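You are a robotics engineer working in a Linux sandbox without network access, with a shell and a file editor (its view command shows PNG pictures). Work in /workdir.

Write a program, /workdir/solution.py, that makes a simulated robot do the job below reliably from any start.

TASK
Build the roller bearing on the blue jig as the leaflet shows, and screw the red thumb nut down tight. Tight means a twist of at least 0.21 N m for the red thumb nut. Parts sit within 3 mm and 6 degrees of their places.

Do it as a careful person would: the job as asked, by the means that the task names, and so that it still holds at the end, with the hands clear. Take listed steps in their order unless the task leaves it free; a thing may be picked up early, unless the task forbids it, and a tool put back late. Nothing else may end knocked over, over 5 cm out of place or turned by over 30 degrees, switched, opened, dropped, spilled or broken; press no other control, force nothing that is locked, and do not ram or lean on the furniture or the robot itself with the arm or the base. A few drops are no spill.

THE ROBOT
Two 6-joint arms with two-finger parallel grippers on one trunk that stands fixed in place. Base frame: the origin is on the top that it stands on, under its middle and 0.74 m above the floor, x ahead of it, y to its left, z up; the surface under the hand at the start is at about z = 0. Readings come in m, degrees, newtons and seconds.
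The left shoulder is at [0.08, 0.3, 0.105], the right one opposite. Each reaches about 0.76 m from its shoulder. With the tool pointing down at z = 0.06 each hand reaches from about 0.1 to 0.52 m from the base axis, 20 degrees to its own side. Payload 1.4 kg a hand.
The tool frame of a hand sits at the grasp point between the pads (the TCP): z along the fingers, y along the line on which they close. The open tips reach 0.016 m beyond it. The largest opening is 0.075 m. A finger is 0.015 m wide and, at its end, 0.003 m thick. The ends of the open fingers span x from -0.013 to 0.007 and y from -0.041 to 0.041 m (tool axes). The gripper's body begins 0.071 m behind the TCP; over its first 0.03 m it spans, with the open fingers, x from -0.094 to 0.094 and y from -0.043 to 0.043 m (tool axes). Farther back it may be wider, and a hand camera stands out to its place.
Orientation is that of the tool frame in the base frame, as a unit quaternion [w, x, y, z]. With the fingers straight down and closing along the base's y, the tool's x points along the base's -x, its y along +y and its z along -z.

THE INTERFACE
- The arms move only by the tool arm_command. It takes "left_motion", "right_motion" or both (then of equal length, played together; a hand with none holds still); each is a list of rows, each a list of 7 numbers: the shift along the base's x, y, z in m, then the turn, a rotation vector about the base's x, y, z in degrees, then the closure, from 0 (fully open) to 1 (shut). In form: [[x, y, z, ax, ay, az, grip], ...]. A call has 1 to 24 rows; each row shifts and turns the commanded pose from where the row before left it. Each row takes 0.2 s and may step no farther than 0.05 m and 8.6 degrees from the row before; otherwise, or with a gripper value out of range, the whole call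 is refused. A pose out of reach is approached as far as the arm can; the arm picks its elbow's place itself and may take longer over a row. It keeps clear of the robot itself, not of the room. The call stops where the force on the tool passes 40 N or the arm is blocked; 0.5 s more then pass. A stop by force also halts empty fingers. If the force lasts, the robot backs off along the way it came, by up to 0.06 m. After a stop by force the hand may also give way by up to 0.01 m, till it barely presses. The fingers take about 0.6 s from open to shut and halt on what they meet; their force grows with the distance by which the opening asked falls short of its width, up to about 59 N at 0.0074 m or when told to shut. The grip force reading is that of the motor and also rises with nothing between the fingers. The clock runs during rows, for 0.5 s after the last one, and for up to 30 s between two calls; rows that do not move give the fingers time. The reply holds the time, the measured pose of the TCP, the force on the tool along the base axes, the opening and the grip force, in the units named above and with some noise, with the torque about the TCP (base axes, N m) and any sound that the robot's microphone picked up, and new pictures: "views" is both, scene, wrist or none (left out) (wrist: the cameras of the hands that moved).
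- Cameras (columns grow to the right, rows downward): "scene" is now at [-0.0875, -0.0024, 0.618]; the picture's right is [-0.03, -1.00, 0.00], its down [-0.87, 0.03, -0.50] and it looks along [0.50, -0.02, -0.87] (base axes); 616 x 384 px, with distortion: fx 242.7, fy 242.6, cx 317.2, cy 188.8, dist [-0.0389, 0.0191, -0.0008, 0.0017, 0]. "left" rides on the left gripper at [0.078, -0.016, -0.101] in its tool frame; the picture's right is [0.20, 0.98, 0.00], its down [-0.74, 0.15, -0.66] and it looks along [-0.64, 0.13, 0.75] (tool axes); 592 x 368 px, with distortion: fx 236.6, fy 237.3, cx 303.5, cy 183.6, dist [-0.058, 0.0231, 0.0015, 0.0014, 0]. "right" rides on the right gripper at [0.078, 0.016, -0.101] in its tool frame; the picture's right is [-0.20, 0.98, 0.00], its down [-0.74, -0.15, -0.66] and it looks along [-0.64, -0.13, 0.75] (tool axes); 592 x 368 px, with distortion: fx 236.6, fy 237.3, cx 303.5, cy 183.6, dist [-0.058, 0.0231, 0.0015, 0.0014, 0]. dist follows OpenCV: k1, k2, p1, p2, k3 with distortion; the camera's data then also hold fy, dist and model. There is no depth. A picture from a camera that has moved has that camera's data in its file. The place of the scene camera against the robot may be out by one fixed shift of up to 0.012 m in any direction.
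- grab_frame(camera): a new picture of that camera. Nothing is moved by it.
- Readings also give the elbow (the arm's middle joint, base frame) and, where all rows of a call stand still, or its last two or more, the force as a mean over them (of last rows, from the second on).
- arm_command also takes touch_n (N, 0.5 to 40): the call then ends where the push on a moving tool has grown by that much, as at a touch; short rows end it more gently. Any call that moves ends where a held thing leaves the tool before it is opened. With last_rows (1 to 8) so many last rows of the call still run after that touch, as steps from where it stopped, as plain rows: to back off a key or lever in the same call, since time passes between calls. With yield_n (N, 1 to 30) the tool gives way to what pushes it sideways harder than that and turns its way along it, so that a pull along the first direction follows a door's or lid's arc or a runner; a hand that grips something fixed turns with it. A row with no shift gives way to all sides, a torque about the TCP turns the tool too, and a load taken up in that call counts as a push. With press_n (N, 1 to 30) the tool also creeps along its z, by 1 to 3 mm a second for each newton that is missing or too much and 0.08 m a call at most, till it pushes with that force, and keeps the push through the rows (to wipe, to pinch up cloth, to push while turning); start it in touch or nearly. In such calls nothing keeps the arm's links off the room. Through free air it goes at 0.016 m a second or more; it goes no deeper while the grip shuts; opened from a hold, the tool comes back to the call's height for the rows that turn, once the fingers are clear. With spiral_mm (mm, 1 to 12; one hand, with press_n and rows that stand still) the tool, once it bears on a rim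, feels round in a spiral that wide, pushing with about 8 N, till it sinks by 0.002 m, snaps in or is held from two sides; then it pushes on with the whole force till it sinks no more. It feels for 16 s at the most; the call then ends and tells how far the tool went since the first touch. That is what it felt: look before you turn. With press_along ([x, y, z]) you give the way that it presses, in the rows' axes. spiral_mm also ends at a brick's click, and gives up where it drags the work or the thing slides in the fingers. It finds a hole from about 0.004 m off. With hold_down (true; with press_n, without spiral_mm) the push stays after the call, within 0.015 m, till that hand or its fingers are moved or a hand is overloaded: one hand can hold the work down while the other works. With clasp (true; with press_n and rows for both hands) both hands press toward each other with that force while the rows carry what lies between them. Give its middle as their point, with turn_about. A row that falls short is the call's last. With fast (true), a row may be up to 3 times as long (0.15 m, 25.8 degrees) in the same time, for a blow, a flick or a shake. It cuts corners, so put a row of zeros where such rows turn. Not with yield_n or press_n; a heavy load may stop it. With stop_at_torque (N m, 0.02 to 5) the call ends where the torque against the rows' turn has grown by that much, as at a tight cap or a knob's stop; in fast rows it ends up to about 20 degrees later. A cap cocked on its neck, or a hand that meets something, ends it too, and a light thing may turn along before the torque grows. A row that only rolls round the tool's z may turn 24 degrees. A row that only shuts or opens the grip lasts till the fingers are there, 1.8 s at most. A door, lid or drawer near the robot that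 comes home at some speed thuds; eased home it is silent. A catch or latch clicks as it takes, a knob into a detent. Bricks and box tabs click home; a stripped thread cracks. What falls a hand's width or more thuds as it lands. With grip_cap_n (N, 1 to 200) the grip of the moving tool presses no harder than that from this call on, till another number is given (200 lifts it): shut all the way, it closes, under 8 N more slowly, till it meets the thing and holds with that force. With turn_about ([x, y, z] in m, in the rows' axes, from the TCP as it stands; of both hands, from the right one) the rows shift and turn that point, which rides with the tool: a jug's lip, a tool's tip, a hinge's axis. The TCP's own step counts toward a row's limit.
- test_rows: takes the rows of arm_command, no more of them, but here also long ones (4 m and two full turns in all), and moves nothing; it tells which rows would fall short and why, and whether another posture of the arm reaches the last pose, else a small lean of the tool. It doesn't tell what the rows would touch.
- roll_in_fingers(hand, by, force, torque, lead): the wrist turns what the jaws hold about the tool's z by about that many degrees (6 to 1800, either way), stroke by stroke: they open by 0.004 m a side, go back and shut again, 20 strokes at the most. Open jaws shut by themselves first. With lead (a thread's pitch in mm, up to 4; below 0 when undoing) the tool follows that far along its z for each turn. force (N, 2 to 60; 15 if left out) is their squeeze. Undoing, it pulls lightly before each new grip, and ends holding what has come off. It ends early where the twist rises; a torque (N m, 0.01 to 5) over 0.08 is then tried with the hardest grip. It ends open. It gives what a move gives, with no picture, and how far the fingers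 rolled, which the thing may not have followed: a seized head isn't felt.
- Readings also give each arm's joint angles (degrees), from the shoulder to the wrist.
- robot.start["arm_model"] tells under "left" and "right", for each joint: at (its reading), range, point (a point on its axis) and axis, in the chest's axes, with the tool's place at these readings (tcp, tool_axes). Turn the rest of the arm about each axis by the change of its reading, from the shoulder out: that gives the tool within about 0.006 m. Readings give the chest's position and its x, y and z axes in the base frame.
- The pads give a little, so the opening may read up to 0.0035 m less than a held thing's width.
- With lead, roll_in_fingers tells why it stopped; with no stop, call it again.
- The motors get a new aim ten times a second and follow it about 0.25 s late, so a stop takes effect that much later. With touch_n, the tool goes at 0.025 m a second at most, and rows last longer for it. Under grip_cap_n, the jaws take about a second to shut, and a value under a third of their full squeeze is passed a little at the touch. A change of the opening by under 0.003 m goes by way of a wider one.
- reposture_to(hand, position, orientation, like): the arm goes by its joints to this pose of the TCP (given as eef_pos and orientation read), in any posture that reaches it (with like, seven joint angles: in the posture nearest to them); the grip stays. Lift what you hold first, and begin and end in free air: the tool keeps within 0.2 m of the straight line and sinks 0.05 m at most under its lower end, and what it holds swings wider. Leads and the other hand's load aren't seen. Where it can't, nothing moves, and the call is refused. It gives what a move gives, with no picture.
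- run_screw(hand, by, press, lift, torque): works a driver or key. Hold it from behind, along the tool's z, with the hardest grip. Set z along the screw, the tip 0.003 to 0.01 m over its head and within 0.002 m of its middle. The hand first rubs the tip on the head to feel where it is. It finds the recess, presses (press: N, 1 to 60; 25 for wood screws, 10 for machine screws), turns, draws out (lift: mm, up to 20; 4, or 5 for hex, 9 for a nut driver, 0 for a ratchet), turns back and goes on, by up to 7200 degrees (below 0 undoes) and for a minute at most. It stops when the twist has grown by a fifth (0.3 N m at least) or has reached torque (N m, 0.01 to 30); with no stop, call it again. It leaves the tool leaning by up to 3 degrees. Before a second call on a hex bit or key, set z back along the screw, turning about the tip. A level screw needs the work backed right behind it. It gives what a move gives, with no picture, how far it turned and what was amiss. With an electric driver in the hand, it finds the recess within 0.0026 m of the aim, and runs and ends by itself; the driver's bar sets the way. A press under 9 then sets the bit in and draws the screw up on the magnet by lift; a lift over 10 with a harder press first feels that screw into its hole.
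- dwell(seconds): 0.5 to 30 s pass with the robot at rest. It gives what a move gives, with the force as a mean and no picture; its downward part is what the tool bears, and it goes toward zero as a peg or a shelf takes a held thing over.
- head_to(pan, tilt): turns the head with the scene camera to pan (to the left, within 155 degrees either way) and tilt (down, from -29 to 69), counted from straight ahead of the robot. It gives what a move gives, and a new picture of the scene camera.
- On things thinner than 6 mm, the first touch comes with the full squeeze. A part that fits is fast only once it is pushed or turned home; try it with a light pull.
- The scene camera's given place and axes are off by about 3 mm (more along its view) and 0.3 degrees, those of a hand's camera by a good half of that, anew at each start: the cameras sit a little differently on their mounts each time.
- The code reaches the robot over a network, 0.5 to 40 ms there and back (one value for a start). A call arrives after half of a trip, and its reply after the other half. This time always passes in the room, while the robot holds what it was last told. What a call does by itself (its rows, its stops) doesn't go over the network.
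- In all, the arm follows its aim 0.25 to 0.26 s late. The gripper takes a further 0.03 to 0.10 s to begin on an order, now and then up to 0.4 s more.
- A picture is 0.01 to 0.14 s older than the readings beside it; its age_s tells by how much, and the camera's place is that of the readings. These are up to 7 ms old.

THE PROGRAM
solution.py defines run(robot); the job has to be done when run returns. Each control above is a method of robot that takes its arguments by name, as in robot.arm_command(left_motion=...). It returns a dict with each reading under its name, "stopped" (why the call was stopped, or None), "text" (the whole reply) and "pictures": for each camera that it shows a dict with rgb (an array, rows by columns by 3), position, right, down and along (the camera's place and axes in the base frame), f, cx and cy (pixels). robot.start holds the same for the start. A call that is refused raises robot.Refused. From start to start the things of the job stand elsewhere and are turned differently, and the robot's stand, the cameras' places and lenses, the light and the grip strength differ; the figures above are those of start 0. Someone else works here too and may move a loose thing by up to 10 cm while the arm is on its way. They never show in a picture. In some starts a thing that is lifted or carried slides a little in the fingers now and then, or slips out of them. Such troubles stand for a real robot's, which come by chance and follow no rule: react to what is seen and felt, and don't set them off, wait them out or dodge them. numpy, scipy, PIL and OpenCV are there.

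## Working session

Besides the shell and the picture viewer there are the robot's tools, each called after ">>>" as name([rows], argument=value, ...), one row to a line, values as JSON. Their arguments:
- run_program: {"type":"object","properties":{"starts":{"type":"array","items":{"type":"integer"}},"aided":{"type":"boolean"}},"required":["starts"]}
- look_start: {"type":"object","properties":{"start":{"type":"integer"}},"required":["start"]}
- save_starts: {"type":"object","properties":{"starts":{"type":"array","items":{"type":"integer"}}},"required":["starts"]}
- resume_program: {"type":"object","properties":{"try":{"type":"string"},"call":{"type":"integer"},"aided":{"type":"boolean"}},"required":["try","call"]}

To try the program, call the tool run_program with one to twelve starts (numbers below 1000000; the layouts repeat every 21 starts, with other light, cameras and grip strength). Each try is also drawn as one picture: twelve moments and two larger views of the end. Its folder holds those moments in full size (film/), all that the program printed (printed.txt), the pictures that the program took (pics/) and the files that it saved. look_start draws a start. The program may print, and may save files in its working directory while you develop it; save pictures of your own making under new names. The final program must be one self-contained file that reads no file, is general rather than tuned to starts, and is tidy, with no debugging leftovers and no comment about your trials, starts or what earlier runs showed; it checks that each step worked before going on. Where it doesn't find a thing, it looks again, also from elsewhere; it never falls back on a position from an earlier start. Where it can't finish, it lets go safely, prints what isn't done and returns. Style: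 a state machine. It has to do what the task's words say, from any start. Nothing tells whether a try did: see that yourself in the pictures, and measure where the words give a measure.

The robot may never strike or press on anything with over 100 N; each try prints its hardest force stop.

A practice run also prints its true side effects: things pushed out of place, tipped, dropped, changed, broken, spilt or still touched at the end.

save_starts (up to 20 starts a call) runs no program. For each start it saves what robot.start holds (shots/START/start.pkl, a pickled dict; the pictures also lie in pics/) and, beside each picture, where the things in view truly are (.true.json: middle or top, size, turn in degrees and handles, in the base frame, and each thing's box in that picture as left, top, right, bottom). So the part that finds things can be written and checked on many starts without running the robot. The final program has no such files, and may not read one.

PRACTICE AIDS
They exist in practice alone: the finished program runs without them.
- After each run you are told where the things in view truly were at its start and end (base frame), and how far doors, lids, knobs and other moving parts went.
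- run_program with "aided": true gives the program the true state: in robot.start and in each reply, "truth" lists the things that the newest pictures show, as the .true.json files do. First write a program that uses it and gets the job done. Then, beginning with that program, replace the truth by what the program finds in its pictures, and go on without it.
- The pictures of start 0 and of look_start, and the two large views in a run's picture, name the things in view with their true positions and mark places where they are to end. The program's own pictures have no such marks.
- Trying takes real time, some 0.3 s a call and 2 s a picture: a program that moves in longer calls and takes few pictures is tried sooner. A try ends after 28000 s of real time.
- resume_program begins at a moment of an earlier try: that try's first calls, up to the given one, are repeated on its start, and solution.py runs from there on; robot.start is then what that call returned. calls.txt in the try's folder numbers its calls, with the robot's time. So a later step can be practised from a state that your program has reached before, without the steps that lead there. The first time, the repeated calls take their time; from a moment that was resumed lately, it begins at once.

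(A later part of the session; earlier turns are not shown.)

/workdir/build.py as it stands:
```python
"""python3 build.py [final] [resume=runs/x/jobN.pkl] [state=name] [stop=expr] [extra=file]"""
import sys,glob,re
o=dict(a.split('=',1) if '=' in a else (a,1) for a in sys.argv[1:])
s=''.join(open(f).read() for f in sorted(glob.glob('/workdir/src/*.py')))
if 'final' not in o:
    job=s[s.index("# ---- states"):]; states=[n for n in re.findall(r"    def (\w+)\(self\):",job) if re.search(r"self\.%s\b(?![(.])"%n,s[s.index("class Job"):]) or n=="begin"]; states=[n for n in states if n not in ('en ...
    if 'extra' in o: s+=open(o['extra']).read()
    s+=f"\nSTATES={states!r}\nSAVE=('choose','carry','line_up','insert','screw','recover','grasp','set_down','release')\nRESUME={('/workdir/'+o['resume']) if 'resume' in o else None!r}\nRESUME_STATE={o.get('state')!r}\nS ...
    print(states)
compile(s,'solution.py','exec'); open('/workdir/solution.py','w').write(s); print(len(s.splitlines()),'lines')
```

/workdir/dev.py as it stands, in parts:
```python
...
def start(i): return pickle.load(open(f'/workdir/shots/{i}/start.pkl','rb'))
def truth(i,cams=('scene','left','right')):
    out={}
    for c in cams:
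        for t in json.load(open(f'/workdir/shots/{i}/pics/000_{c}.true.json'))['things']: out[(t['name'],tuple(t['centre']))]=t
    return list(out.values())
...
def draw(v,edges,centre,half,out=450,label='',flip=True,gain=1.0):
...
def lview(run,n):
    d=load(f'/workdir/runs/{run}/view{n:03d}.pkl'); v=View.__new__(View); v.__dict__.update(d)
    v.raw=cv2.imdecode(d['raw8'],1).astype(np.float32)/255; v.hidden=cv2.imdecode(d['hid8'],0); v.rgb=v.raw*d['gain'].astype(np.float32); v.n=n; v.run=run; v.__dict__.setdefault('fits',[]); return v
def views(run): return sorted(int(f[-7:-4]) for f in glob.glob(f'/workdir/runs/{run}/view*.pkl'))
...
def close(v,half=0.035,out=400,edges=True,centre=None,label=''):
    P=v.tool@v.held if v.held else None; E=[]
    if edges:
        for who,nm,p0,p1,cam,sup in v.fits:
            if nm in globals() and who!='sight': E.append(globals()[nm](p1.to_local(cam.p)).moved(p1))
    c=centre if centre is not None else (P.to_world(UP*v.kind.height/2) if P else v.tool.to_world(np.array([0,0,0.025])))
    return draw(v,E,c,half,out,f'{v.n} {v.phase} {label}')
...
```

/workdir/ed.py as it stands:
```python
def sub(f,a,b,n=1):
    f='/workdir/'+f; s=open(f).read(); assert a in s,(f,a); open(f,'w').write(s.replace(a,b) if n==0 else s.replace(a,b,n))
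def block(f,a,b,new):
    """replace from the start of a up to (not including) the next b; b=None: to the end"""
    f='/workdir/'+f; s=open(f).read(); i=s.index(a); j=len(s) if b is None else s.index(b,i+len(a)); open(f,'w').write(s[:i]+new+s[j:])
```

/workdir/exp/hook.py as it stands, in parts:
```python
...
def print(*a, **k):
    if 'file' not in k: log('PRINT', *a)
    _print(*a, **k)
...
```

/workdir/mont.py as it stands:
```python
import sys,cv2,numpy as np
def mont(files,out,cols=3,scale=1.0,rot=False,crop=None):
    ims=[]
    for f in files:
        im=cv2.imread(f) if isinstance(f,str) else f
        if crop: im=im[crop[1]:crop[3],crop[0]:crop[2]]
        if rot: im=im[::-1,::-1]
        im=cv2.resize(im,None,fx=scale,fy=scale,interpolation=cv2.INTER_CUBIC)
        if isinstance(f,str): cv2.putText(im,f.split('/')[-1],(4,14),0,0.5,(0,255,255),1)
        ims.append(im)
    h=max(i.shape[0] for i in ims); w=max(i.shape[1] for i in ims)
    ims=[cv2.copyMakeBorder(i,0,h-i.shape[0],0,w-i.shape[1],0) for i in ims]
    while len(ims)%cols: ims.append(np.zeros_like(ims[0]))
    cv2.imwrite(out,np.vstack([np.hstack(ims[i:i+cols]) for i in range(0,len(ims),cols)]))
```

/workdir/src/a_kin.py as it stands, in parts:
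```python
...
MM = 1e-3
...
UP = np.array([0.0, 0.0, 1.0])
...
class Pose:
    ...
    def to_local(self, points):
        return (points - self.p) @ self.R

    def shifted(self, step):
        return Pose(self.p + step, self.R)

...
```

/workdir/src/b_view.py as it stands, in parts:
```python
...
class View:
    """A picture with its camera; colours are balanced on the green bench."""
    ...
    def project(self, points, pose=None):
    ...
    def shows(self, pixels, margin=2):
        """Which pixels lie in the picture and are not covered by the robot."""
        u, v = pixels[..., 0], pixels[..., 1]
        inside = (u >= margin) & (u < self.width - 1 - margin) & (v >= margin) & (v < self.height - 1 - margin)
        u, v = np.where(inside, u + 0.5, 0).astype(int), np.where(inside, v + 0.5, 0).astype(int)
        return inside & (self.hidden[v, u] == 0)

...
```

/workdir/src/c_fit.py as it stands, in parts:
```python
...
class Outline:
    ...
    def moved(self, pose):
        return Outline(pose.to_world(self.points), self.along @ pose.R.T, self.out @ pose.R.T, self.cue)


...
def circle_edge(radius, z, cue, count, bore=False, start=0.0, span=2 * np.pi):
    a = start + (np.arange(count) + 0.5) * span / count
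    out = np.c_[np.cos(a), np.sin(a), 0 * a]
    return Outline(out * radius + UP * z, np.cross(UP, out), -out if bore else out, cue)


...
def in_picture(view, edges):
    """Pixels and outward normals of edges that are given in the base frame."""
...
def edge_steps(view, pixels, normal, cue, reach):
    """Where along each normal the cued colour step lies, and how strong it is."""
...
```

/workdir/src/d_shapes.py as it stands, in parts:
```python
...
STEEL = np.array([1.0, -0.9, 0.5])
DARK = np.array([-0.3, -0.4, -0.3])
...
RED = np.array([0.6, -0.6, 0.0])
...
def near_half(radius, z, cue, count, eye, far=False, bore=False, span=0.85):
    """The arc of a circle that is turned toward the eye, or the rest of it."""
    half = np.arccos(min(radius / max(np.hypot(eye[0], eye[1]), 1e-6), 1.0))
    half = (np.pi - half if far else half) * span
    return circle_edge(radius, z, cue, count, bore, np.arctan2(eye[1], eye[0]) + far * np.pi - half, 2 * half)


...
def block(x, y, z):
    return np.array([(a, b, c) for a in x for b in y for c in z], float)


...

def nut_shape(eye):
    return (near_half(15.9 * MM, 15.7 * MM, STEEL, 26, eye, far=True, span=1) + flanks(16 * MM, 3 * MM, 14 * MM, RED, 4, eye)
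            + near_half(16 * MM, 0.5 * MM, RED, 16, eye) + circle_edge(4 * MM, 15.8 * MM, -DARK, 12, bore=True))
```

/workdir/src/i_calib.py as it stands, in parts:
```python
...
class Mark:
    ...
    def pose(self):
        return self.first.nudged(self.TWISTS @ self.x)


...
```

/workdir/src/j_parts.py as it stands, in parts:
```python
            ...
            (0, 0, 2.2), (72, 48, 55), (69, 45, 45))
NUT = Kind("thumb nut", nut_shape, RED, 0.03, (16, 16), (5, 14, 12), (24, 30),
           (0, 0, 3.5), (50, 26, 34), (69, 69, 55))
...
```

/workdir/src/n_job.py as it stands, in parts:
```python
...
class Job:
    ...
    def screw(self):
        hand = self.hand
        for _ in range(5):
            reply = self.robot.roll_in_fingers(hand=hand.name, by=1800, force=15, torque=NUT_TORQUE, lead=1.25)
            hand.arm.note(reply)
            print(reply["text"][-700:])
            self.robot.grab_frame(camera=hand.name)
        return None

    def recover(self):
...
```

>>> resume_program(try="013_start1", call=248, aided=true)

```text
start 1: the program ran to its end; ended at 698 s after 46 calls; force stops 0; side effects: none; picture: runs/017_start1/film.png
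truly, at the start (base frame, m): bearing roller middle [0.2, -0.022, 0.013], turned 37.0 degrees; bearing roller middle [0.229, 0.047, 0.013], turned 94.0 degrees; bearing roller middle [0.439, -0.025, 0.013], turned 6.0 degrees; bearing roller middle [0.551, -0.164, 0.013], turned 70.0 degrees; bearing roller middle [0.398, -0.084, 0.013], turned 27.0 degrees; bearing roller middle [0.108, 0.003, 0.013], turned 28.0 degrees; bearing roller middle [0.115, 0.147, 0.013], turned -97.0 degrees; bearing roller middle [0.411, -0.265, 0.013], turned -48.0 degrees; bearing roller middle [0.24, -0.23, 0.013], turned 154.0 degrees; bearing roller middle [0.297, 0.017, 0.013], turned -137.0 degrees; bearing roller middle [0.158, -0.03, 0.013], turned 67.0 degrees; bearing roller middle [0.402, -0.215, 0.013], turned -143.0 degrees; ribbed inner ring middle [0.194, 0.2, 0.016], turned -9.0 degrees; brass cage middle [0.35, 0.315, 0.013], turned -83.0 degrees; wide outer ring middle [0.374, 0.475, 0.018], turned 77.0 degrees; thin angle ring middle [0.221, 0.383, 0.007], turned 82.0 degrees
truly, at the end (base frame, m): bearing roller middle [0.355, 0.023, 0.007], turned 25.0 degrees; bearing roller middle [0.288, 0.101, 0.03], turned 1.0 degrees; bearing roller middle [0.339, 0.087, 0.03], turned -97.0 degrees; bearing roller middle [0.288, 0.138, 0.03], turned -175.0 degrees; bearing roller middle [0.301, 0.153, 0.031], turned 12.0 degrees; bearing roller middle [0.352, 0.138, 0.03], turned 119.0 degrees; bearing roller middle [0.411, -0.265, 0.013], turned -48.0 degrees; bearing roller middle [0.375, 0.17, 0.019], turned -2.0 degrees; bearing roller middle [0.281, 0.119, 0.03], turned 138.0 degrees; bearing roller middle [0.323, 0.236, 0.007], turned 95.0 degrees; bearing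 roller middle [0.302, 0.088, 0.03], turned -115.0 degrees; ribbed inner ring middle [0.32, 0.12, 0.028], turned 35.0 degrees; brass cage middle [0.32, 0.119, 0.025], turned -120.0 degrees; thin angle ring middle [0.32, 0.12, 0.05], turned 22.0 degrees; clamp disc middle [0.32, 0.12, 0.062], turned -150.0 degrees; red thumb nut middle [0.47, -0.191, 0.008], turned -141.0 degrees
Not done: thumb nut
calls 294 built 17
```

```bash
cd /workdir && grep -v "fit sight\|watch_built" runs/017_start1/trace.txt | cut -c1-200 | sed -n 8,130p; cat > /tmp/a.py <<'E'
from dev import *
run='017_start1'; N=views(run); print(N)
ims=[close(lview(run,n),0.06,300) for n in N[:16]]
ims+=[ims[0]*0]*(-len(ims)%4)
cv2.imwrite('v/a.png',np.vstack([np.hstack(ims[k:k+4]) for k in range(0,len(ims),4)]))
E
python3 /tmp/a.py
```

```text
[253  588.1] == choose 15 [('cla', 440, 63), ('ang', 218, 381), ('thu', 461, -196)]
[253  588.1]    built [('inn', array([ 0.78, -0.42]), 0.1), ('cag', array([-0.85,  0.25]), 3.0)] jig [314.41 116.29   0.  ] -0.5
[253  588.1]    move ('left', 'angle ring', array([217.73, 380.7 ,   0.  ]), 'pitch 0', 'cost 0.00', 'q', array([28.41, -9.91, 32.56, 65.51, -0.75,  0.44]), 'spot', None) cpu 0.4
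[253  588.1] == approach 15
[254  597.2]     arm_command left 12 p [224.6 385.4  83.8] w 74.5 F [0.2, 1.0, 0.3] T -0.01 8.4s
[254  597.2]       miss [-0.06 -0.55  0.59 -0.13 -0.23  0.3 ] mm [-1.56 -1.57 -0.68]
[254  597.2]       look bias [0. 0. 0.] [-0.  0.  0.]
[254  597.2]       fit fit_part angle_ring_shape sup 1.00 n 80 d [-2.66  1.74  0.47] [ 0.33 -0.05  0.  ]
[254  597.2] == grasp 15
[255  599.8]     arm_command left 9 p [217.6 384.8  23.7] w 74.5 F [0.5, -0.1, 0.7] T -0.01 2.4s
[255  599.8]       miss [ 0.   -0.7   0.64 -0.13  0.    0.13] mm [-2.05 -1.02 -0.25]
[255  599.8]       swung [-0.37 -0.46 -0.03] part-goal [-2.36 -1.14 -0.74] q [28.68 -6.5  44.34 51.54 -0.72  1.11]
[256  600.9]     arm_command left 3 p [220.6 385.6  26.2] w 74.5 F [0.0, 0.5, 0.1] T -0.01 1.1s
[257  602.1]     arm_command left 3 p [220.5 385.4  26.1] w 74.5 F [0.0, 0.7, 0.4] T 0.0 1.2s
[258  603.2]     arm_command left 3 p [220.4 385.4  25.8] w 74.5 F [0.4, 0.3, 0.8] T 0.03 1.1s
[259  604.3]     arm_command left 3 p [220.3 385.5  25.8] w 74.5 F [0.7, 0.2, -0.4] T 0.02 1.1s
[260  605.5]     arm_command left 3 p [220.4 385.2  25.7] w 74.5 F [0.6, 0.2, -0.1] T 0.0 1.1s
[261  606.6]     arm_command left 3 p [219.9 384.9  24.7] w 74.5 F [0.6, 0.5, 0.2] T 0.01 1.1s
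[261  606.6]       trim miss [-0.2   0.1   0.03]
[262  608.0]     arm_command left 1 p [219.8 384.8  24.7] w 54.7 F [0.5, 0.7, -0.1] T -0.01 2.8s
[262  608.0]       look bias [ 0. -0.  0.] [ 0. -0. -0.]
[262  608.0]       fit grasp angle_ring_shape sup 0.94 n 72 d [-1.28 -0.64 -0.19] [ 0.03 -0.03  0.  ]
[262  608.0]       held [ 1.05  0.04 23.89] [ -0.91   0.05 -57.29] vs plan [0.68 0.06 0.59]
[262  608.0] == carry 15
[263  612.1]     arm_command left 16 p [322.  113.5 120.9] w 54.7 F [-1.6, 1.4, -2.0] T 0.0 6.6s
[263  612.1]       miss [-0.19 -0.08  0.56 -0.15 -0.13  0.45] mm [-2.01  0.08 -1.83]
[263  612.1]       look bias [-0.65 -1.4   0.71] [-0.16 -0.06 -0.22]
[263  612.1]       fit measure_held angle_ring_shape sup 0.86 n 65 d [-0.5   0.44  1.04] [ 0.07 -0.15  0.  ]
[264  614.6]     arm_command left 9 p [323.8 117.8  87.9] w 54.7 F [0.8, -0.6, -0.6] T -0.03 4.4s
[264  614.6]       miss [-0.01  0.1  -0.4   0.16 -0.07 -0.08] mm [ 0.83 -0.92  1.12]
[264  614.6] == line_up 15
[264  614.6]       look bias [-0.34 -0.35  0.47] [ 0.   -0.04 -0.12]
[264  614.6]       fit measure_held angle_ring_shape sup 0.84 n 65 d [-0.17  0.09  0.27] [0.2  0.13 0.  ]
[264  614.6]       swung [ 1.63  0.07 -0.16] part-goal [ 1.54 -0.44  8.55] tilt [-1.04  0.66] q [-33.96  18.18   1.47  67.68  -0.83  -1.7 ]
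[265  616.0]     arm_command left 3 p [322.9 117.1  87.8] w 54.7 F [0.0, 0.2, -2.0] T -0.01 1.8s
[265  616.0]       trim miss [-1.63 -0.07 -0.01]
[265  616.0] == insert 15
[265  616.0]       swung [ 1.97 -0.06  0.25] part-goal [ 0.53 -1.36 10.43] tilt [-0.86  0.81] q [-34.06  18.19   1.5   67.71  -1.04  -1.69]
[266  618.7]     arm_command left 10 p [320.6 117.3  69. ] w 54.7 F [-0.1, 0.5, -0.1] T 0.0 3.9s
[266  618.7]       miss [-0.11 -0.27  0.    0.25  0.08  0.02] mm [-0.93  0.23  1.52]
[267  620.4]     arm_command left 5 p [321.4 118.5  68.8] w 54.7 F [0.8, -0.5, 1.5] T 0.03 3.2s
[267  620.4]       miss [-0.1  -0.41 -0.55  0.96 -0.    0.01] mm [-1.13  0.07  4.78]
[267  620.4] == release 15
[268  622.6]     arm_command left 8 p [319.8 118.8 109.8] w 60.9 F [-0.6, 1.5, -1.1] T 0.04 4.0s
[268  622.6]       miss [-0.   -0.26  0.31 -0.11  0.   -0.13] mm [-0.82  0.41  0.11]
[268  622.6]       look bias [ 0.38 -0.24  0.37] [-0.08 -0.11  0.02]
[268  622.6] == choose 16
[268  622.6]    built [('inn', array([ 0.78, -0.42]), 0.1), ('cag', array([-0.85,  0.25]), 3.0)] jig [314.33 116.42   0.  ] -0.5
[268  622.6]    move ('left', 'clamp disc', array([440.05,  63.04,   0.  ]), 'pitch 0', 'cost 0.15', 'q', array([-36.44,  47.  , -41.22,  82.34,  -0.75,  70.63]), 'spot', None) cpu 0.3
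[268  622.6] == approach 16
[269  626.5]     arm_command left 13 p [449.3  59.1  77.3] w 72.0 F [0.6, -0.1, -0.2] T 0.02 4.9s
[269  626.5]       miss [-0.11  0.89 -1.24  0.97  0.02 -0.23] mm [-0.64 -0.61 -1.44]
[269  626.5]       look bias [ 0.27 -0.    0.2 ] [-0.03 -0.06  0.03]
[269  626.5]       fit fit_part disc_shape sup 1.00 n 64 d [-0.36 -1.57 -2.26] [ 0.01  0.03 -0.  ]
[269  626.5] == grasp 16
[270  629.2]     arm_command left 9 p [448.3  61.6  18. ] w 72.0 F [0.1, -0.6, -0.9] T 0.02 2.5s
[270  629.2]       miss [ 0.    0.44 -0.37  0.18 -0.06  0.16] mm [ 0.26 -0.35 -1.79]
[270  629.2]       swung [-0.33  0.18  0.22] part-goal [-0.22 -0.67 -2.69] q [-36.54  47.84 -28.78  70.61  -0.67  71.01]
[271  630.4]     arm_command left 3 p [447.8  61.3  18.5] w 72.0 F [0.4, -0.1, -1.1] T -0.01 1.3s
[272  631.5]     arm_command left 3 p [448.2  60.8  20.7] w 72.0 F [1.0, -0.8, -0.3] T 0.0 1.1s
[272  631.5]       trim miss [ 0.1  -0.18 -0.22]
[273  632.9]     arm_command left 1 p [448.   61.   20.6] w 53.3 F [0.5, -0.8, 0.0] T 0.02 2.8s
[273  632.9]       look bias [ 0.37  0.04 -0.33] [-0.04 -0.01 -0.  ]
[273  632.9]       fit grasp disc_shape sup 1.00 n 49 d [ 0.45  0.72 -0.83] [ 0.12  0.   -0.  ]
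[273  632.9]       held [ 2.23  0.27 19.44] [ -0.13  -0.06 -57.3 ] vs plan [2.19 0.25 0.74]
[273  632.9] == carry 16
[274  637.5]     arm_command left 18 p [327.5 112.4 116.7] w 53.3 F [0.7, -0.6, -1.4] T 0.03 6.4s
[274  637.5]       miss [-0.17  0.32 -0.14 -0.27  0.06  0.4 ] mm [ 1.18 -1.36 -1.38]
[274  637.5]       look bias [-0.24 -0.66  0.12] [-0.11  0.01 -0.07]
[274  637.5]       fit measure_held disc_shape sup 0.67 n 33 d [ 0.19 -0.15 -0.11] [ 0.02 -0.01  0.  ]
[275  639.6]     arm_command left 7 p [322.6 116.8 108. ] w 53.3 F [2.0, -0.9, -0.7] T 0.01 3.6s
[275  639.6]       miss [-0.    0.17 -0.12 -0.03 -0.01 -0.05] mm [ 0.46 -0.44 -0.46]
[275  639.6] == line_up 16
[275  639.6]       look bias [-0.42 -0.5   0.12] [-0.06  0.04 -0.08]
[275  639.6]       fit measure_held disc_shape sup 0.65 n 32 d [ 0.17 -0.09 -0.05] [-0.02  0.01 -0.  ]
[275  639.6]       swung [1.32 0.05 0.34] part-goal [-0.13 -1.25  6.91] tilt [-1.05  0.83] q [-34.23  18.59  -3.53  73.1   -0.79  -1.81]
[276  641.0]     arm_command left 3 p [322.1 116.3 107.9] w 53.3 F [1.1, 0.1, -1.3] T -0.03 1.7s
[277  642.1]     arm_command left 3 p [322.5 116.9 107.9] w 53.3 F [0.6, -0.7, -1.1] T -0.01 1.4s
[278  643.3]     arm_command left 3 p [322.8 117.5 107.8] w 53.3 F [0.9, -0.5, -1.3] T 0.01 1.4s
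[279  644.4]     arm_command left 3 p [322.7 117.3 107.8] w 53.3 F [-0.1, -0.8, -2.2] T 0.01 1.5s
[279  644.4]       trim miss [-1.32 -0.05  0.03]
[279  644.4] == insert 16
[279  644.4]       swung [ 1.65 -0.02  0.08] part-goal [ 0.24 -0.47  8.67] tilt [-1.35  0.3 ] q [-34.44  18.6   -3.5   73.11  -0.23  -1.81]
[280  646.8]     arm_command left 9 p [322.5 117.5  88.4] w 53.3 F [0.1, 0.2, -2.6] T -0.03 3.0s
[280  646.8]       miss [ 0.08  0.11  0.05 -0.14 -0.09  0.05] mm [ 0.38  0.03 -0.83]
[281  648.6]     arm_command left 6 p [321.7 116.9  77. ] w 53.3 F [0.2, 0.0, 1.9] T 0.0 2.9s
[281  648.6]       miss [-0.05 -0.07 -0.42  0.52 -0.09  0.01] mm [-0.42 -0.37  2.26]
[281  648.6] == release 16
[282  650.7]     arm_command left 7 p [320.6 115.8 112.1] w 59.1 F [1.0, -0.8, 1.3] T -0.01 3.7s
[282  650.7]       miss [-0.15 -0.16  0.04 -0.1  -0.    0.  ] mm [-0.27 -0.79  0.61]
[282  650.7]       look bias [ 0.17 -0.03  0.5 ] [-0.08 -0.07  0.1 ]
[282  650.7] == choose 17
[282  650.7]    built [('inn', array([ 0.78, -0.42]), 0.1), ('cag', array([-0.85,  0.25]), 3.0)] jig [314.29 116.47   0.  ] -0.5
[282  650.7]    move ('right', 'thumb nut', array([ 460.54, -196.23,    0.  ]), 'pitch 0', 'cost 0.01', 'q', array([ 14.61,  45.34, -35.93,  78.7 ,   2.  ,  -1.5 ]), 'spot', array([ 0.17, -0.03,  0.  
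[282  650.7] == approach 17
[283  656.5]     arm_command left 17 p [  8.3 573.1 149.9] w 75.2 F [-0.8, 2.9, 1.2] T 0.05 4.7s
[283  656.5]       miss [-0.24 -0.66  0.72 -0.28  1.18 -0.1 ] mm [-1.78 -2.41 -0.1 ]
[284  661.7]     arm_command right 23 p [ 465.9 -184.9   66.2] w 49.5 F [-4.1, -0.9, -1.7] T -0.02 6.4s
[284  661.7]       miss [0.29 0.11 0.28 0.03 0.27 0.02] mm [-2.04  2.48 -1.78]
[284  661.7]       look bias [ 0.  0. -0.] [ 0. -0. -0.]
[284  661.7]       fit fit_part nut_shape sup 0.65 n 40 d [-1.36 -1.98 -0.04] [0.02 0.07 0.  ]
[284  661.7] == choose 17
[284  661.7]    built [('inn', array([ 0.78, -0.42]), 0.1), ('cag', array([-0.85,  0.25]), 3.0)] jig [314.29 116.47   0.  ] -0.5
[284  661.7]    move None cpu 0.3
[284  661.7] == survey 17
[285  666.9]     arm_command right 20 p [  11.  -572.7  149.8] w 74.6 F [-0.8, -1.5, 0.9] T 0.03 4.3s
[285  666.9]       miss [ 0.19 -0.45  0.52  0.14 -0.37  0.32] mm [ 0.61  2.89 -0.22]
[286  668.4]     head_to {'pan': 0, 'tilt': 62}
[287  670.0]     head_to {'pan': 45, 'tilt': 62}
[288  672.1]     head_to {'pan': -45, 'tilt': 62}
[288  672.1] == choose 17 [('thu', 467, -197)]
[288  672.1]    built [('inn', array([ 0.78, -0.42]), 0.1), ('cag', array([-0.85,  0.25]), 3.0)] jig [314.23 116.62   0.  ] -0.5
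[288  672.1]    move ('right', 'thumb nut', array([ 466.68, -196.83,    0.  ]), 'pitch 0', 'cost 0.01', 'q', array([ 12.9 ,  46.93, -38.72,  79.9 ,   2.  ,  11.82]), 'spot', array([ 0.17, -0.03,  0.  
[288  672.1] == approach 17
[289  680.0]     arm_command right 23 p [ 475.3 -183.7   65.7] w 49.5 F [1.8, 1.0, 0.8] T -0.01 7.8s
[289  680.0]       miss [ 0.44  1.34 -1.7   0.77  0.29 -0.09] mm [ 1.16  4.45 -2.69]
[289  680.0]       look bias [ 0.  0. -0.] [0. 0. 0.]
[289  680.0]       fit fit_part nut_shape sup 0.66 n 41 d [-6.47 -0.04 -0.04] [ 0.09  0.1  -0.  ]
[289  680.0] == choose 17
[289  680.0]    built [('inn', array([ 0.78, -0.42]), 0.1), ('cag', array([-0.85,  0.25]), 3.0)] jig [314.23 116.62   0.  ] -0.5
[289  680.0]    move None cpu 0.3
[289  680.0] == survey 17
[290  685.3]     arm_command right 20 p [   9.  -575.5  148.6] w 74.9 F [-0.6, -1.8, 1.3] T -0.03 4.2s
[254, 262, 263, 264, 268, 269, 273, 274, 275, 282, 284, 289, 294]
```

View /workdir/v/a.png

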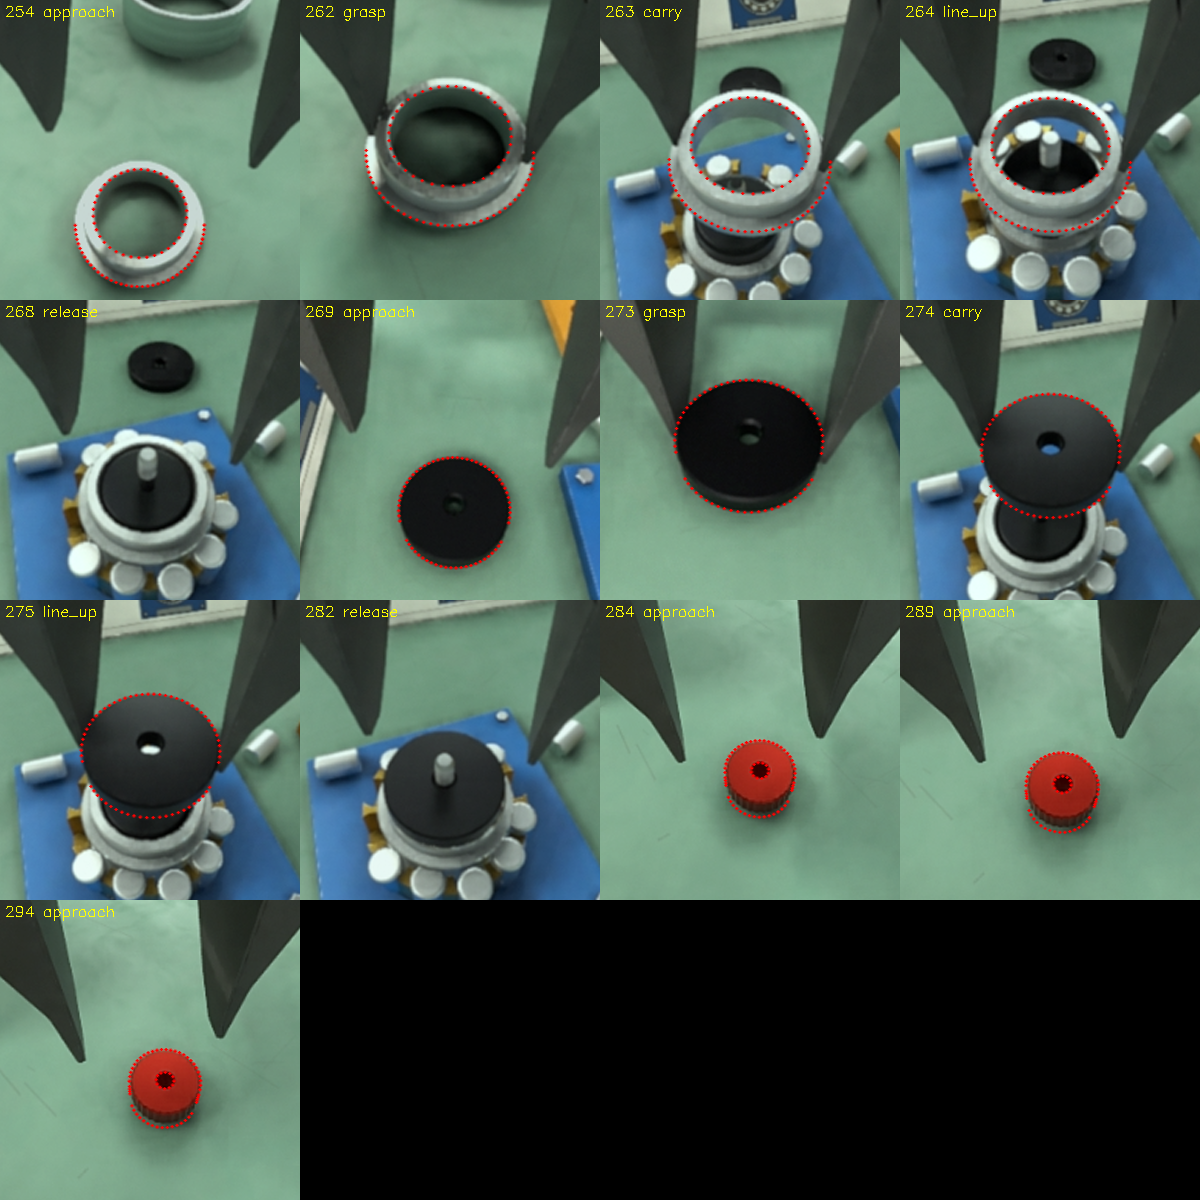

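```bash
cd /workdir && cat > /tmp/a.py <<'E'
from dev import *
ims=[]
for n in (284,294):
    v=lview('017_start1',n); f=[f for f in v.fits if f[1]=='nut_shape'][0]; p=f[3]; e=nut_shape(p.to_local(f[4].p)).moved(p)
    ims+=[draw(v,[],p.p+UP*0.008,0.024,450,gain=1.2),draw(v,[e,circle_edge(15*MM,0,RED,40).moved(p)],p.p+UP*0.008,0.024,450,gain=1.2)]
print(v.pose.p-p.p)
k=0
for s in range(24):
    S=start(s); T=[t for t in truth(s) if 'nut' in t['name']]
    for c in ('left','right'):
        v=View(S['pictures'][c])
        for t in T:
            p=np.array(t['centre'])
            if np.linalg.norm(p-v.pose.p)<0.26 and v.shows(v.project(p[None]),15).all() and k<5:
                ims.append(draw(v,[],p,0.036,450,str(s)));k+=1
print(T)
ims+=[ims[0]*0]*(-len(ims)%3)
cv2.imwrite('v/a.png',np.vstack([np.hstack(ims[k:k+3]) for k in range(0,len(ims),3)]))
E
python3 /tmp/a.py
```

```text
[-0.0685  0.0227  0.1654]
[]
```

View /workdir/v/a.png

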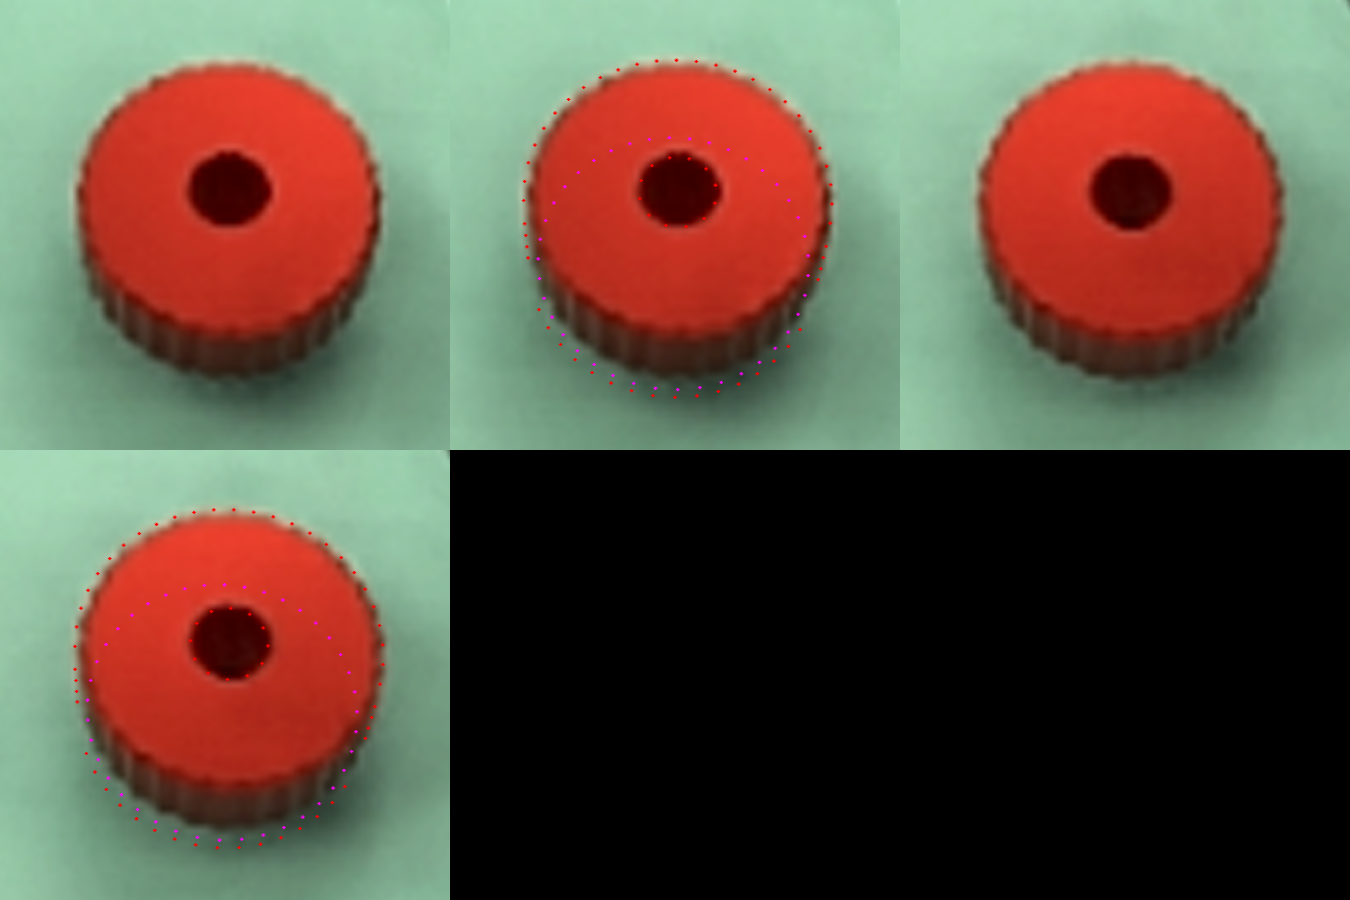

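```bash
cd /workdir && cat > /tmp/a.py <<'E'
from dev import *
for n in (284,289,294):
    v=lview('017_start1',n); f=[f for f in v.fits if f[1]=='nut_shape'][0]; p=f[3]
    def sh(x,eye): return near_half(x[0]*MM,15.9*MM,STEEL,26,eye,far=True,span=1)+near_half(x[0]*MM,15.9*MM,-DARK,16,eye)+near_half(x[0]*MM,x[1]*MM,RED,16,eye)+circle_edge(x[2]*MM,15.9*MM,-DARK,12,bore=True)
    x=np.array([15.6,4,4.3,0,0])
    for it in range(4):
        P=p.shifted(np.r_[x[3:],0]*MM); e=sh(x,P.to_local(v.pose.p)).moved(P); px,nr=in_picture(v,e); off,st=edge_steps(v,px,nr,e.cue,2)
        def res(y):
            Q=p.shifted(np.r_[y[3:],0]*MM); return ((v.project(sh(y,P.to_local(v.pose.p)).moved(Q).points)-px)*nr).sum(1)-off
        r=least_squares(res,x,loss='soft_l1',f_scale=0.3); x=r.x
    print(x,np.std(r.fun),st.round(2)[::4])
E
python3 /tmp/a.py
```

```text
[14.773   2.6381  4.1961  0.0471 -0.1994] 0.3031427187421142 [0.29 0.24 0.19 0.19 0.2  0.24 0.16 0.06 0.1  0.07 0.14 0.06 0.05 0.04 0.05 0.27 0.27 0.25]
[14.79    2.1071  4.2266  0.3208 -0.3989] 0.26508741592905205 [0.25 0.19 0.2  0.19 0.2  0.2  0.19 0.05 0.09 0.11 0.04 0.05 0.05 0.04 0.03 0.23 0.17 0.22]
[14.6923  2.2455  4.1545 -0.0306 -0.2288] 0.3710006551322206 [0.2  0.23 0.24 0.21 0.21 0.2  0.21 0.05 0.08 0.07 0.09 0.06 0.06 0.04 0.03 0.21 0.19 0.23]
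```

```bash
cd /workdir && cat > /tmp/e.py <<'E'
from ed import *
block('src/d_shapes.py',"def nut_shape",None,'''def nut_shape(eye):
    return (near_half(14.9 * MM, 15.9 * MM, STEEL, 30, eye, far=True, span=1) + near_half(14.9 * MM, 2.3 * MM, RED, 16, eye)
            + circle_edge(4.2 * MM, 15.9 * MM, -DARK, 14, bore=True))
''')
sub('src/j_parts.py',"(16, 16), (5, 14, 12)","(15, 16), (5, 14, 12)")
sub('src/n_job.py',"""        for _ in range(5):
            reply""","""        self.robot.grab_frame(camera=hand.name)
        for _ in range(4):
            reply""")
E
python3 /tmp/e.py; cat > exp/x_s.py <<'E'
def PATCH(job):
    job.surveys=1
E
ls runs/017_start1/job*; sed -n 280,284p runs/017_start1/calls.txt; python3 build.py resume=runs/017_start1/job282.pkl extra=exp/x_s.py
```

```text
runs/017_start1/job253.pkl
runs/017_start1/job254.pkl
runs/017_start1/job262.pkl
runs/017_start1/job264.pkl
runs/017_start1/job265.pkl
runs/017_start1/job267.pkl
runs/017_start1/job268.pkl
runs/017_start1/job269.pkl
runs/017_start1/job273.pkl
runs/017_start1/job275.pkl
runs/017_start1/job279.pkl
runs/017_start1/job281.pkl
runs/017_start1/job282.pkl
runs/017_start1/job284.pkl
runs/017_start1/job288.pkl
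runs/017_start1/job289.pkl
runs/017_start1/job293.pkl
runs/017_start1/job294.pkl
280 646.8 s arm_command
281 648.6 s arm_command
282 650.7 s arm_command
283 656.5 s arm_command
284 661.7 s arm_command
['begin', 'survey', 'choose', 'approach', 'grasp', 'set_down', 'carry', 'line_up', 'insert', 'release', 'screw', 'recover', 'give_up']
2088 lines
```

>>> resume_program(try="017_start1", call=282, aided=true)

```text
start 1: the program ran to its end; ended at 953 s after 28 calls; force stops 0; side effects: none; picture: runs/018_start1/film.png
truly, at the start (base frame, m): bearing roller middle [0.2, -0.022, 0.013], turned 37.0 degrees; bearing roller middle [0.229, 0.047, 0.013], turned 94.0 degrees; bearing roller middle [0.439, -0.025, 0.013], turned 6.0 degrees; bearing roller middle [0.551, -0.164, 0.013], turned 70.0 degrees; bearing roller middle [0.398, -0.084, 0.013], turned 27.0 degrees; bearing roller middle [0.108, 0.003, 0.013], turned 28.0 degrees; bearing roller middle [0.115, 0.147, 0.013], turned -97.0 degrees; bearing roller middle [0.411, -0.265, 0.013], turned -48.0 degrees; bearing roller middle [0.24, -0.23, 0.013], turned 154.0 degrees; bearing roller middle [0.297, 0.017, 0.013], turned -137.0 degrees; bearing roller middle [0.158, -0.03, 0.013], turned 67.0 degrees; bearing roller middle [0.402, -0.215, 0.013], turned -143.0 degrees; ribbed inner ring middle [0.194, 0.2, 0.016], turned -9.0 degrees; brass cage middle [0.35, 0.315, 0.013], turned -83.0 degrees; wide outer ring middle [0.374, 0.475, 0.018], turned 77.0 degrees; thin angle ring middle [0.221, 0.383, 0.007], turned 82.0 degrees
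truly, at the end (base frame, m): bearing roller middle [0.355, 0.023, 0.007], turned 25.0 degrees; bearing roller middle [0.288, 0.101, 0.03], turned 1.0 degrees; bearing roller middle [0.338, 0.088, 0.03], turned -97.0 degrees; bearing roller middle [0.288, 0.139, 0.03], turned -175.0 degrees; bearing roller middle [0.301, 0.153, 0.03], turned 12.0 degrees; bearing roller middle [0.352, 0.138, 0.03], turned 119.0 degrees; bearing roller middle [0.356, 0.12, 0.03], turned -57.0 degrees; bearing roller middle [0.411, -0.265, 0.013], turned -48.0 degrees; bearing roller middle [0.375, 0.17, 0.019], turned -2.0 degrees; bearing roller middle [0.282, 0.12, 0.03], turned 142.0 degrees; bearing roller middle [0.323, 0.236, 0.007], turned 95.0 degrees; bearing roller middle [0.302, 0.088, 0.03], turned -115.0 degrees; ribbed inner ring middle [0.32, 0.12, 0.028], turned 32.0 degrees; brass cage middle [0.32, 0.12, 0.025], turned -120.0 degrees; thin angle ring middle [0.32, 0.12, 0.05], turned 45.0 degrees; clamp disc middle [0.32, 0.12, 0.062], turned -92.0 degrees
torque: [0.01, 0.0, -0.02]
right_gripper_width: 0.0748
right_finger_force: 0.0
right_joint angles: [-100.3, 2.1, 0.0, 94.3, 72.6, 90.7, -0.2]
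right_elbow: [0.0547, -0.3297, 0.3667]
chest position: [-0.0, -0.0, 0.105]
chest axes: [[1.0, 0.0, 0.0], [0.0, 1.0, 0.0], [0.0, 0.0, 1.0]]
head pan, tilt: [-45.1, 62.0]
fingers rolled: 640.0
strokes: 5
stopped: the grip shut on nothing

left_ft_torque: [-0.02, 0.01, 0.0]
left_gripper_width: 0.0742
left_finger_force: 0.1
left_joint angles: [41.2, 11.5, 0.0, 101.4, 68.2, 87.1, -93.1]
left_elbow: [0.1151, 0.2512, 0.3641]
right_eef_pos: [0.0074, -0.5775, 0.1568]
right_orientation: [0.056, 0.763, 0.639, -0.078]
right_ft_force: [-0.4, -0.8, 0.5]
right_mean force: [-0.1, -0.02, -0.36]
right_ft_torque: [0.0, 0.02, 0.01]
right_gripper_width: 0.0748
right_finger_force: 0.1
right_joint angles: [-100.3, 2.1, 0.0, 94.3, 72.6, 90.7, -0.2]
right_elbow: [0.0547, -0.3297, 0.3667]
chest position: [-0.0, -0.0, 0.105]
chest axes: [[1.0, 0.0, 0.0], [0.0, 1.0, 0.0], [0.0, 0.0, 1.0]]
head pan, tilt: [-45.1, 62.0]
fingers rolled: 740.0
strokes: 5
1]
left_ft_torque: [-0.03, 0.04, 0.04]
left_gripper_width: 0.0681
left_finger_force: 0.0
left_joint angles: [40.4, 15.6, 0.0, 99.2, 67.3, 87.0, -79.7]
left_elbow: [0.1259, 0.2416, 0.3578]
right_eef_pos: [0.0074, -0.5774, 0.1568]
right_orientation: [0.056, 0.763, 0.639, -0.078]
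right_ft_force: [-0.8, 0.3, 0.3]
right_mean force: [0.03, -0.03, -0.1]
right_ft_torque: [0.01, 0.02, 0.0]
right_gripper_width: 0.0748
right_finger_force: 0.0
right_joint angles: [-100.3, 2.1, 0.0, 94.3, 72.6, 90.7, -0.2]
right_elbow: [0.0547, -0.3297, 0.3667]
chest position: [-0.0, -0.0, 0.105]
chest axes: [[1.0, 0.0, 0.0], [0.0, 1.0, 0.0], [0.0, 0.0, 1.0]]
head pan, tilt: [-45.1, 62.0]
fingers rolled: 900.0
strokes: 6
left_ft_torque: [-0.03, 0.0, 0.04]
left_gripper_width: 0.0702
left_finger_force: 0.0
left_joint angles: [41.3, 12.9, 0.0, 102.8, 65.5, 87.2, -88.7]
left_elbow: [0.116, 0.2482, 0.3611]
right_eef_pos: [0.0074, -0.5774, 0.1568]
right_orientation: [0.056, 0.763, 0.639, -0.078]
right_ft_force: [0.8, 0.2, 0.3]
right_mean force: [-0.01, -0.11, -0.11]
right_ft_torque: [-0.01, -0.01, 0.03]
right_gripper_width: 0.0748
right_finger_force: 0.1
right_joint angles: [-100.3, 2.1, 0.0, 94.3, 72.6, 90.7, -0.2]
right_elbow: [0.0547, -0.3297, 0.3667]
chest position: [-0.0, -0.0, 0.105]
chest axes: [[1.0, 0.0, 0.0], [0.0, 1.0, 0.0], [0.0, 0.0, 1.0]]
head pan, tilt: [-45.1, 62.0]
fingers rolled: 731.0
strokes: 7
calls 310 built 17
```

```bash
cd /workdir && grep -v "fit sight\|watch_built" runs/018_start1/trace.txt | grep "^\[" | cut -c1-200 | sed -n 3,130p; ls runs/018_start1/pics | tail; cat > /tmp/a.py <<'E'
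from dev import *
run='018_start1'; N=views(run); print(N)
ims=[close(lview(run,n),0.04,300) for n in N[:16]]
for f in sorted(glob.glob(f'runs/{run}/pics/*left.png'))[-5:]:
    im=cv2.imread(f)[::-1,::-1]; ims.append(cv2.resize(im[120:300,190:370],(300,300),interpolation=cv2.INTER_CUBIC))
ims+=[ims[0]*0]*(-len(ims)%4)
cv2.imwrite('v/a.png',np.vstack([np.hstack(ims[k:k+4]) for k in range(0,len(ims),4)]))
E
python3 /tmp/a.py
```

```text
[282  650.6]    move ('right', 'thumb nut', array([ 460.54, -196.23,    0.  ]), 'pitch 0', 'cost 0.01', 'q', array([ 14.61,  45.34, -35.93,  78.7 ,   2.  ,  -1.5 ]), 'spot', array([ 0.17, -0.03,  0.  
[282  650.6] == approach 17
[283  656.1]     arm_command left 17 p [  7.2 572.4 149.8] w 74.9 F [0.0, 2.5, 1.4] T 0.06 4.9s
[283  656.1]       miss [-0.02 -0.8   0.9  -0.36  1.21  0.04] mm [-2.95 -3.1  -0.28]
[284  661.4]     arm_command right 23 p [ 466.  -185.    66.1] w 49.6 F [-2.6, -0.1, -1.0] T 0.01 6.6s
[284  661.4]       miss [ 0.28  0.2   0.16  0.13  0.3  -0.13] mm [-2.    2.42 -1.91]
[284  661.4]       look bias [ 0.  0. -0.] [-0. -0. -0.]
[284  661.4]       fit fit_part nut_shape sup 1.00 n 60 d [-1.61 -1.97 -0.05] [-0.03  0.16 -0.  ]
[284  661.4] == grasp 17
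[285  664.0]     arm_command right 9 p [ 469.6 -191.5   22.1] w 49.6 F [-0.1, 1.0, 0.4] T -0.01 2.7s
[285  664.0]       miss [-0.02  0.39 -0.43  0.17 -0.07 -0.01] mm [ 0.86 -0.13 -0.98]
[285  664.0]       swung [-0.11  0.2   0.48] part-goal [ 1.05 -1.26 -0.88] q [ 14.31  43.82 -23.02  65.77   1.81  -1.78]
[286  665.1]     arm_command right 3 p [ 469.1 -190.2   22.4] w 49.6 F [-0.2, -0.8, 0.5] T -0.04 1.4s
[286  665.1]       trim miss [ 0.11 -0.2  -0.3 ]
[287  666.1]     arm_command right 1 p [ 468.9 -189.7   22.3] w 30.4 F [0.9, -0.5, 1.4] T 0.01 2.6s
[287  666.1]       look bias [ 0.  0. -0.] [ 0. -0. -0.]
[287  666.1]       fit grasp nut_shape sup 0.73 n 32 d [ 0.34  0.96 -0.14] [ 0.04 -0.07 -0.  ]
[287  666.1]       held [-0.08  0.77 19.07] [  0.24   0.18 -57.29] vs plan [ 0.01  0.83 -0.93]
[287  666.1] == set_down 17
[288  670.5]     arm_command right 18 p [161.3 -20.8  65.6] w 30.4 F [-0.2, 0.7, -1.2] T 0.01 8.6s
[288  670.5]       miss [-0.01  0.3   0.32 -0.11  0.49 -0.25] mm [-1.63 -0.86 -2.63]
[288  670.5]       look bias [-0.73 -0.8  -0.25] [-0.2   0.09  0.02]
[289  673.3]     arm_command right 10 p [161.5 -19.3  25.2] w 30.4 F [0.6, 0.0, 7.3] T 0.04 4.3s
[289  673.3]       miss [ 0.   -0.42 -0.91  2.46 -0.09  0.01] mm [-1.48 -4.26  6.61]
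[290  675.2]     arm_command right 7 p [161.2 -19.2  78.5] w 42.5 F [0.4, -1.0, -0.5] T 0.02 2.7s
[290  675.2]       miss [ 0.09  0.24  0.36 -0.48 -0.08 -0.05] mm [-0.12  0.21 -2.8 ]
[290  675.2] == choose 17
[290  675.2]    built [('inn', array([ 0.78, -0.42]), 0.1), ('cag', array([-0.85,  0.25]), 3.0)] jig [314.25 116.49   0.  ] -0.5
[290  675.2]    move ('left', 'thumb nut', array([163.08, -34.85,   0.  ]), 'pitch 0', 'cost 0.00', 'q', array([-72.41,  28.2 , -10.78,  70.74,  -0.75,   4.68]), 'spot', None) cpu 0.3
[290  675.2] == approach 17
[291  680.3]     arm_command right 20 p [   8.2 -582.3  157.9] w 74.8 F [0.0, -1.7, 1.0] T -0.06 4.7s
[291  680.3]       miss [ 0.16  0.35 -2.07  0.21 -0.59  0.37] mm [-1.86 -6.94  7.48]
[292  685.9]     arm_command left 24 p [203.5 -27.9  82.6] w 49.8 F [-2.0, 2.3, -1.3] T -0.02 5.0s
[293  687.2]     arm_command left 4 p [166.5 -44.5  78.5] w 49.8 F [-0.4, 0.1, -0.9] T 0.02 2.7s
[293  687.2]       miss [-0.11 -0.23  0.6  -0.53 -0.82  0.43] mm [-2.73 -0.5  -1.27]
[293  687.2]       look bias [-1.34  0.76 -0.89] [ 0.28  0.15 -0.25]
[293  687.2]       fit fit_part nut_shape sup 0.97 n 58 d [ 3.02 -1.78  0.04] [-0.03  0.04  0.  ]
[293  687.2] == grasp 17
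[294  689.9]     arm_command left 9 p [176.2 -35.8  21.6] w 49.8 F [-1.3, 1.2, 1.3] T -0.03 2.6s
[294  689.9]       miss [-0.01  0.06  0.11  0.61  0.    0.41] mm [-0.76  3.15 -0.32]
[294  689.9]       swung [-0.28 -0.76 -0.52] part-goal [ 0.38  4.07 -1.1 ] q [-71.38  31.01  -1.31  60.19  -0.59   5.92]
[295  691.0]     arm_command left 3 p [174.6 -38.9  21.6] w 49.8 F [-1.3, -0.3, -0.4] T 0.01 1.2s
[296  692.2]     arm_command left 3 p [174.8 -39.   23. ] w 49.8 F [0.2, -0.1, 0.3] T 0.01 1.1s
[296  692.2]       trim miss [0.08 0.23 0.11]
[297  693.1]     arm_command left 1 p [174.6 -39.   23. ] w 30.4 F [0.6, -0.2, -0.6] T 0.02 2.4s
[297  693.1]       look bias [ 0.59  1.34 -2.16] [ 0.39  0.06 -0.01]
[297  693.1]       fit grasp nut_shape sup 0.68 n 32 d [ 0.52  0.59 -0.21] [0.05 0.02 0.  ]
[297  693.1]       held [-0.3  0.8 19.7] [  0.03  -0.42 -57.29] vs plan [-0.29  0.65 -0.3 ]
[297  693.1] == carry 17
[298  696.6]     arm_command left 13 p [321.7 117.1 116.3] w 30.4 F [-0.6, 1.1, -0.7] T -0.02 5.6s
[298  696.6]       miss [ 0.27 -0.27  0.78 -0.01 -0.29  0.33] mm [-2.13  2.59 -1.52]
[298  696.6]       look bias [1.1  0.25 1.16] [-0.13 -0.3   0.15]
[298  696.6]       fit measure_held nut_shape sup 0.84 n 38 d [ 0.04 -0.34  0.72] [-0.26 -0.44  0.01]
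[299  698.8]     arm_command left 7 p [320.3 119.  106.7] w 30.4 F [0.9, -0.6, 0.4] T -0.01 3.8s
[299  698.8]       miss [ 0.09 -0.19  0.28 -0.33  0.   -0.01] mm [ 0.41  0.31 -0.3 ]
[299  698.8] == line_up 17
[299  698.8]       look bias [ 0.39 -0.13  0.84] [-0.14 -0.13  0.11]
[299  698.8]       fit measure_held nut_shape sup 0.91 n 41 d [-0.3   0.09  0.52] [-0.23 -0.38  0.  ]
[299  698.8]       swung [ 1.38 -0.15 -0.17] part-goal [0.15 0.57 7.31] tilt [-1.62  1.1 ] q [-33.92  18.42  -2.95  73.21  -1.22  -1.79]
[300  700.2]     arm_command left 3 p [320.2 118.2 106.9] w 30.4 F [-0.1, 0.1, -0.6] T 0.02 1.7s
[300  700.2]       trim miss [-1.42  0.06 -0.02]
[300  700.2] == insert 17
[300  700.2]       swung [ 1.77 -0.12  0.17] part-goal [-0.24 -0.49  9.38] tilt [-1.46  1.51] q [-33.88  18.38  -2.92  73.12  -1.59  -1.78]
[301  702.1]     arm_command left 6 p [320.  118.2  99.4] w 30.4 F [0.0, 0.7, 2.2] T -0.03 2.3s
[301  702.1]       miss [ 0.   -0.36  0.    0.    0.    0.  ] mm [ 0.03 -0.02  1.89]
[301  702.1] == screw 17
[302  702.1]     grab_frame {'camera': 'left'}
[303  759.6]     roll_in_fingers left 0 p [323.1 116.4  84.1] w 41.7 F [1.7, -0.4, 1.6] T 0.03 STOP the grip shut on nothing 64.1s
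[303  759.6] PRINT , 1.6]
[304  759.6]     grab_frame {'camera': 'left'}
[305  823.7]     roll_in_fingers left 0 p [323.9 116.6  81.3] w 74.2 F [1.6, -1.1, 0.4] T 0.0 96.0s
[305  823.7] PRINT 
[306  823.7]     grab_frame {'camera': 'left'}
[307  889.6]     roll_in_fingers left 0 p [328.  117.7  68.8] w 68.1 F [1.4, -1.1, 0.7] T 0.04 113.1s
[307  889.6] PRINT 1]
[308  889.6]     grab_frame {'camera': 'left'}
[309  953.2]     roll_in_fingers left 0 p [323.6 116.4  68. ] w 70.2 F [1.2, -1.7, -0.1] T 0.04 135.4s
[309  953.2] PRINT left_ft_torque: [-0.03, 0.0, 0.04]
[310  953.2]     grab_frame {'camera': 'left'}
[310  953.2] end
352_left.json
352_left.png
355_left.json
355_left.png
358_left.json
358_left.png
361_left.json
361_left.png
364_left.json
364_left.png
[284, 287, 288, 293, 297, 298, 299]
```

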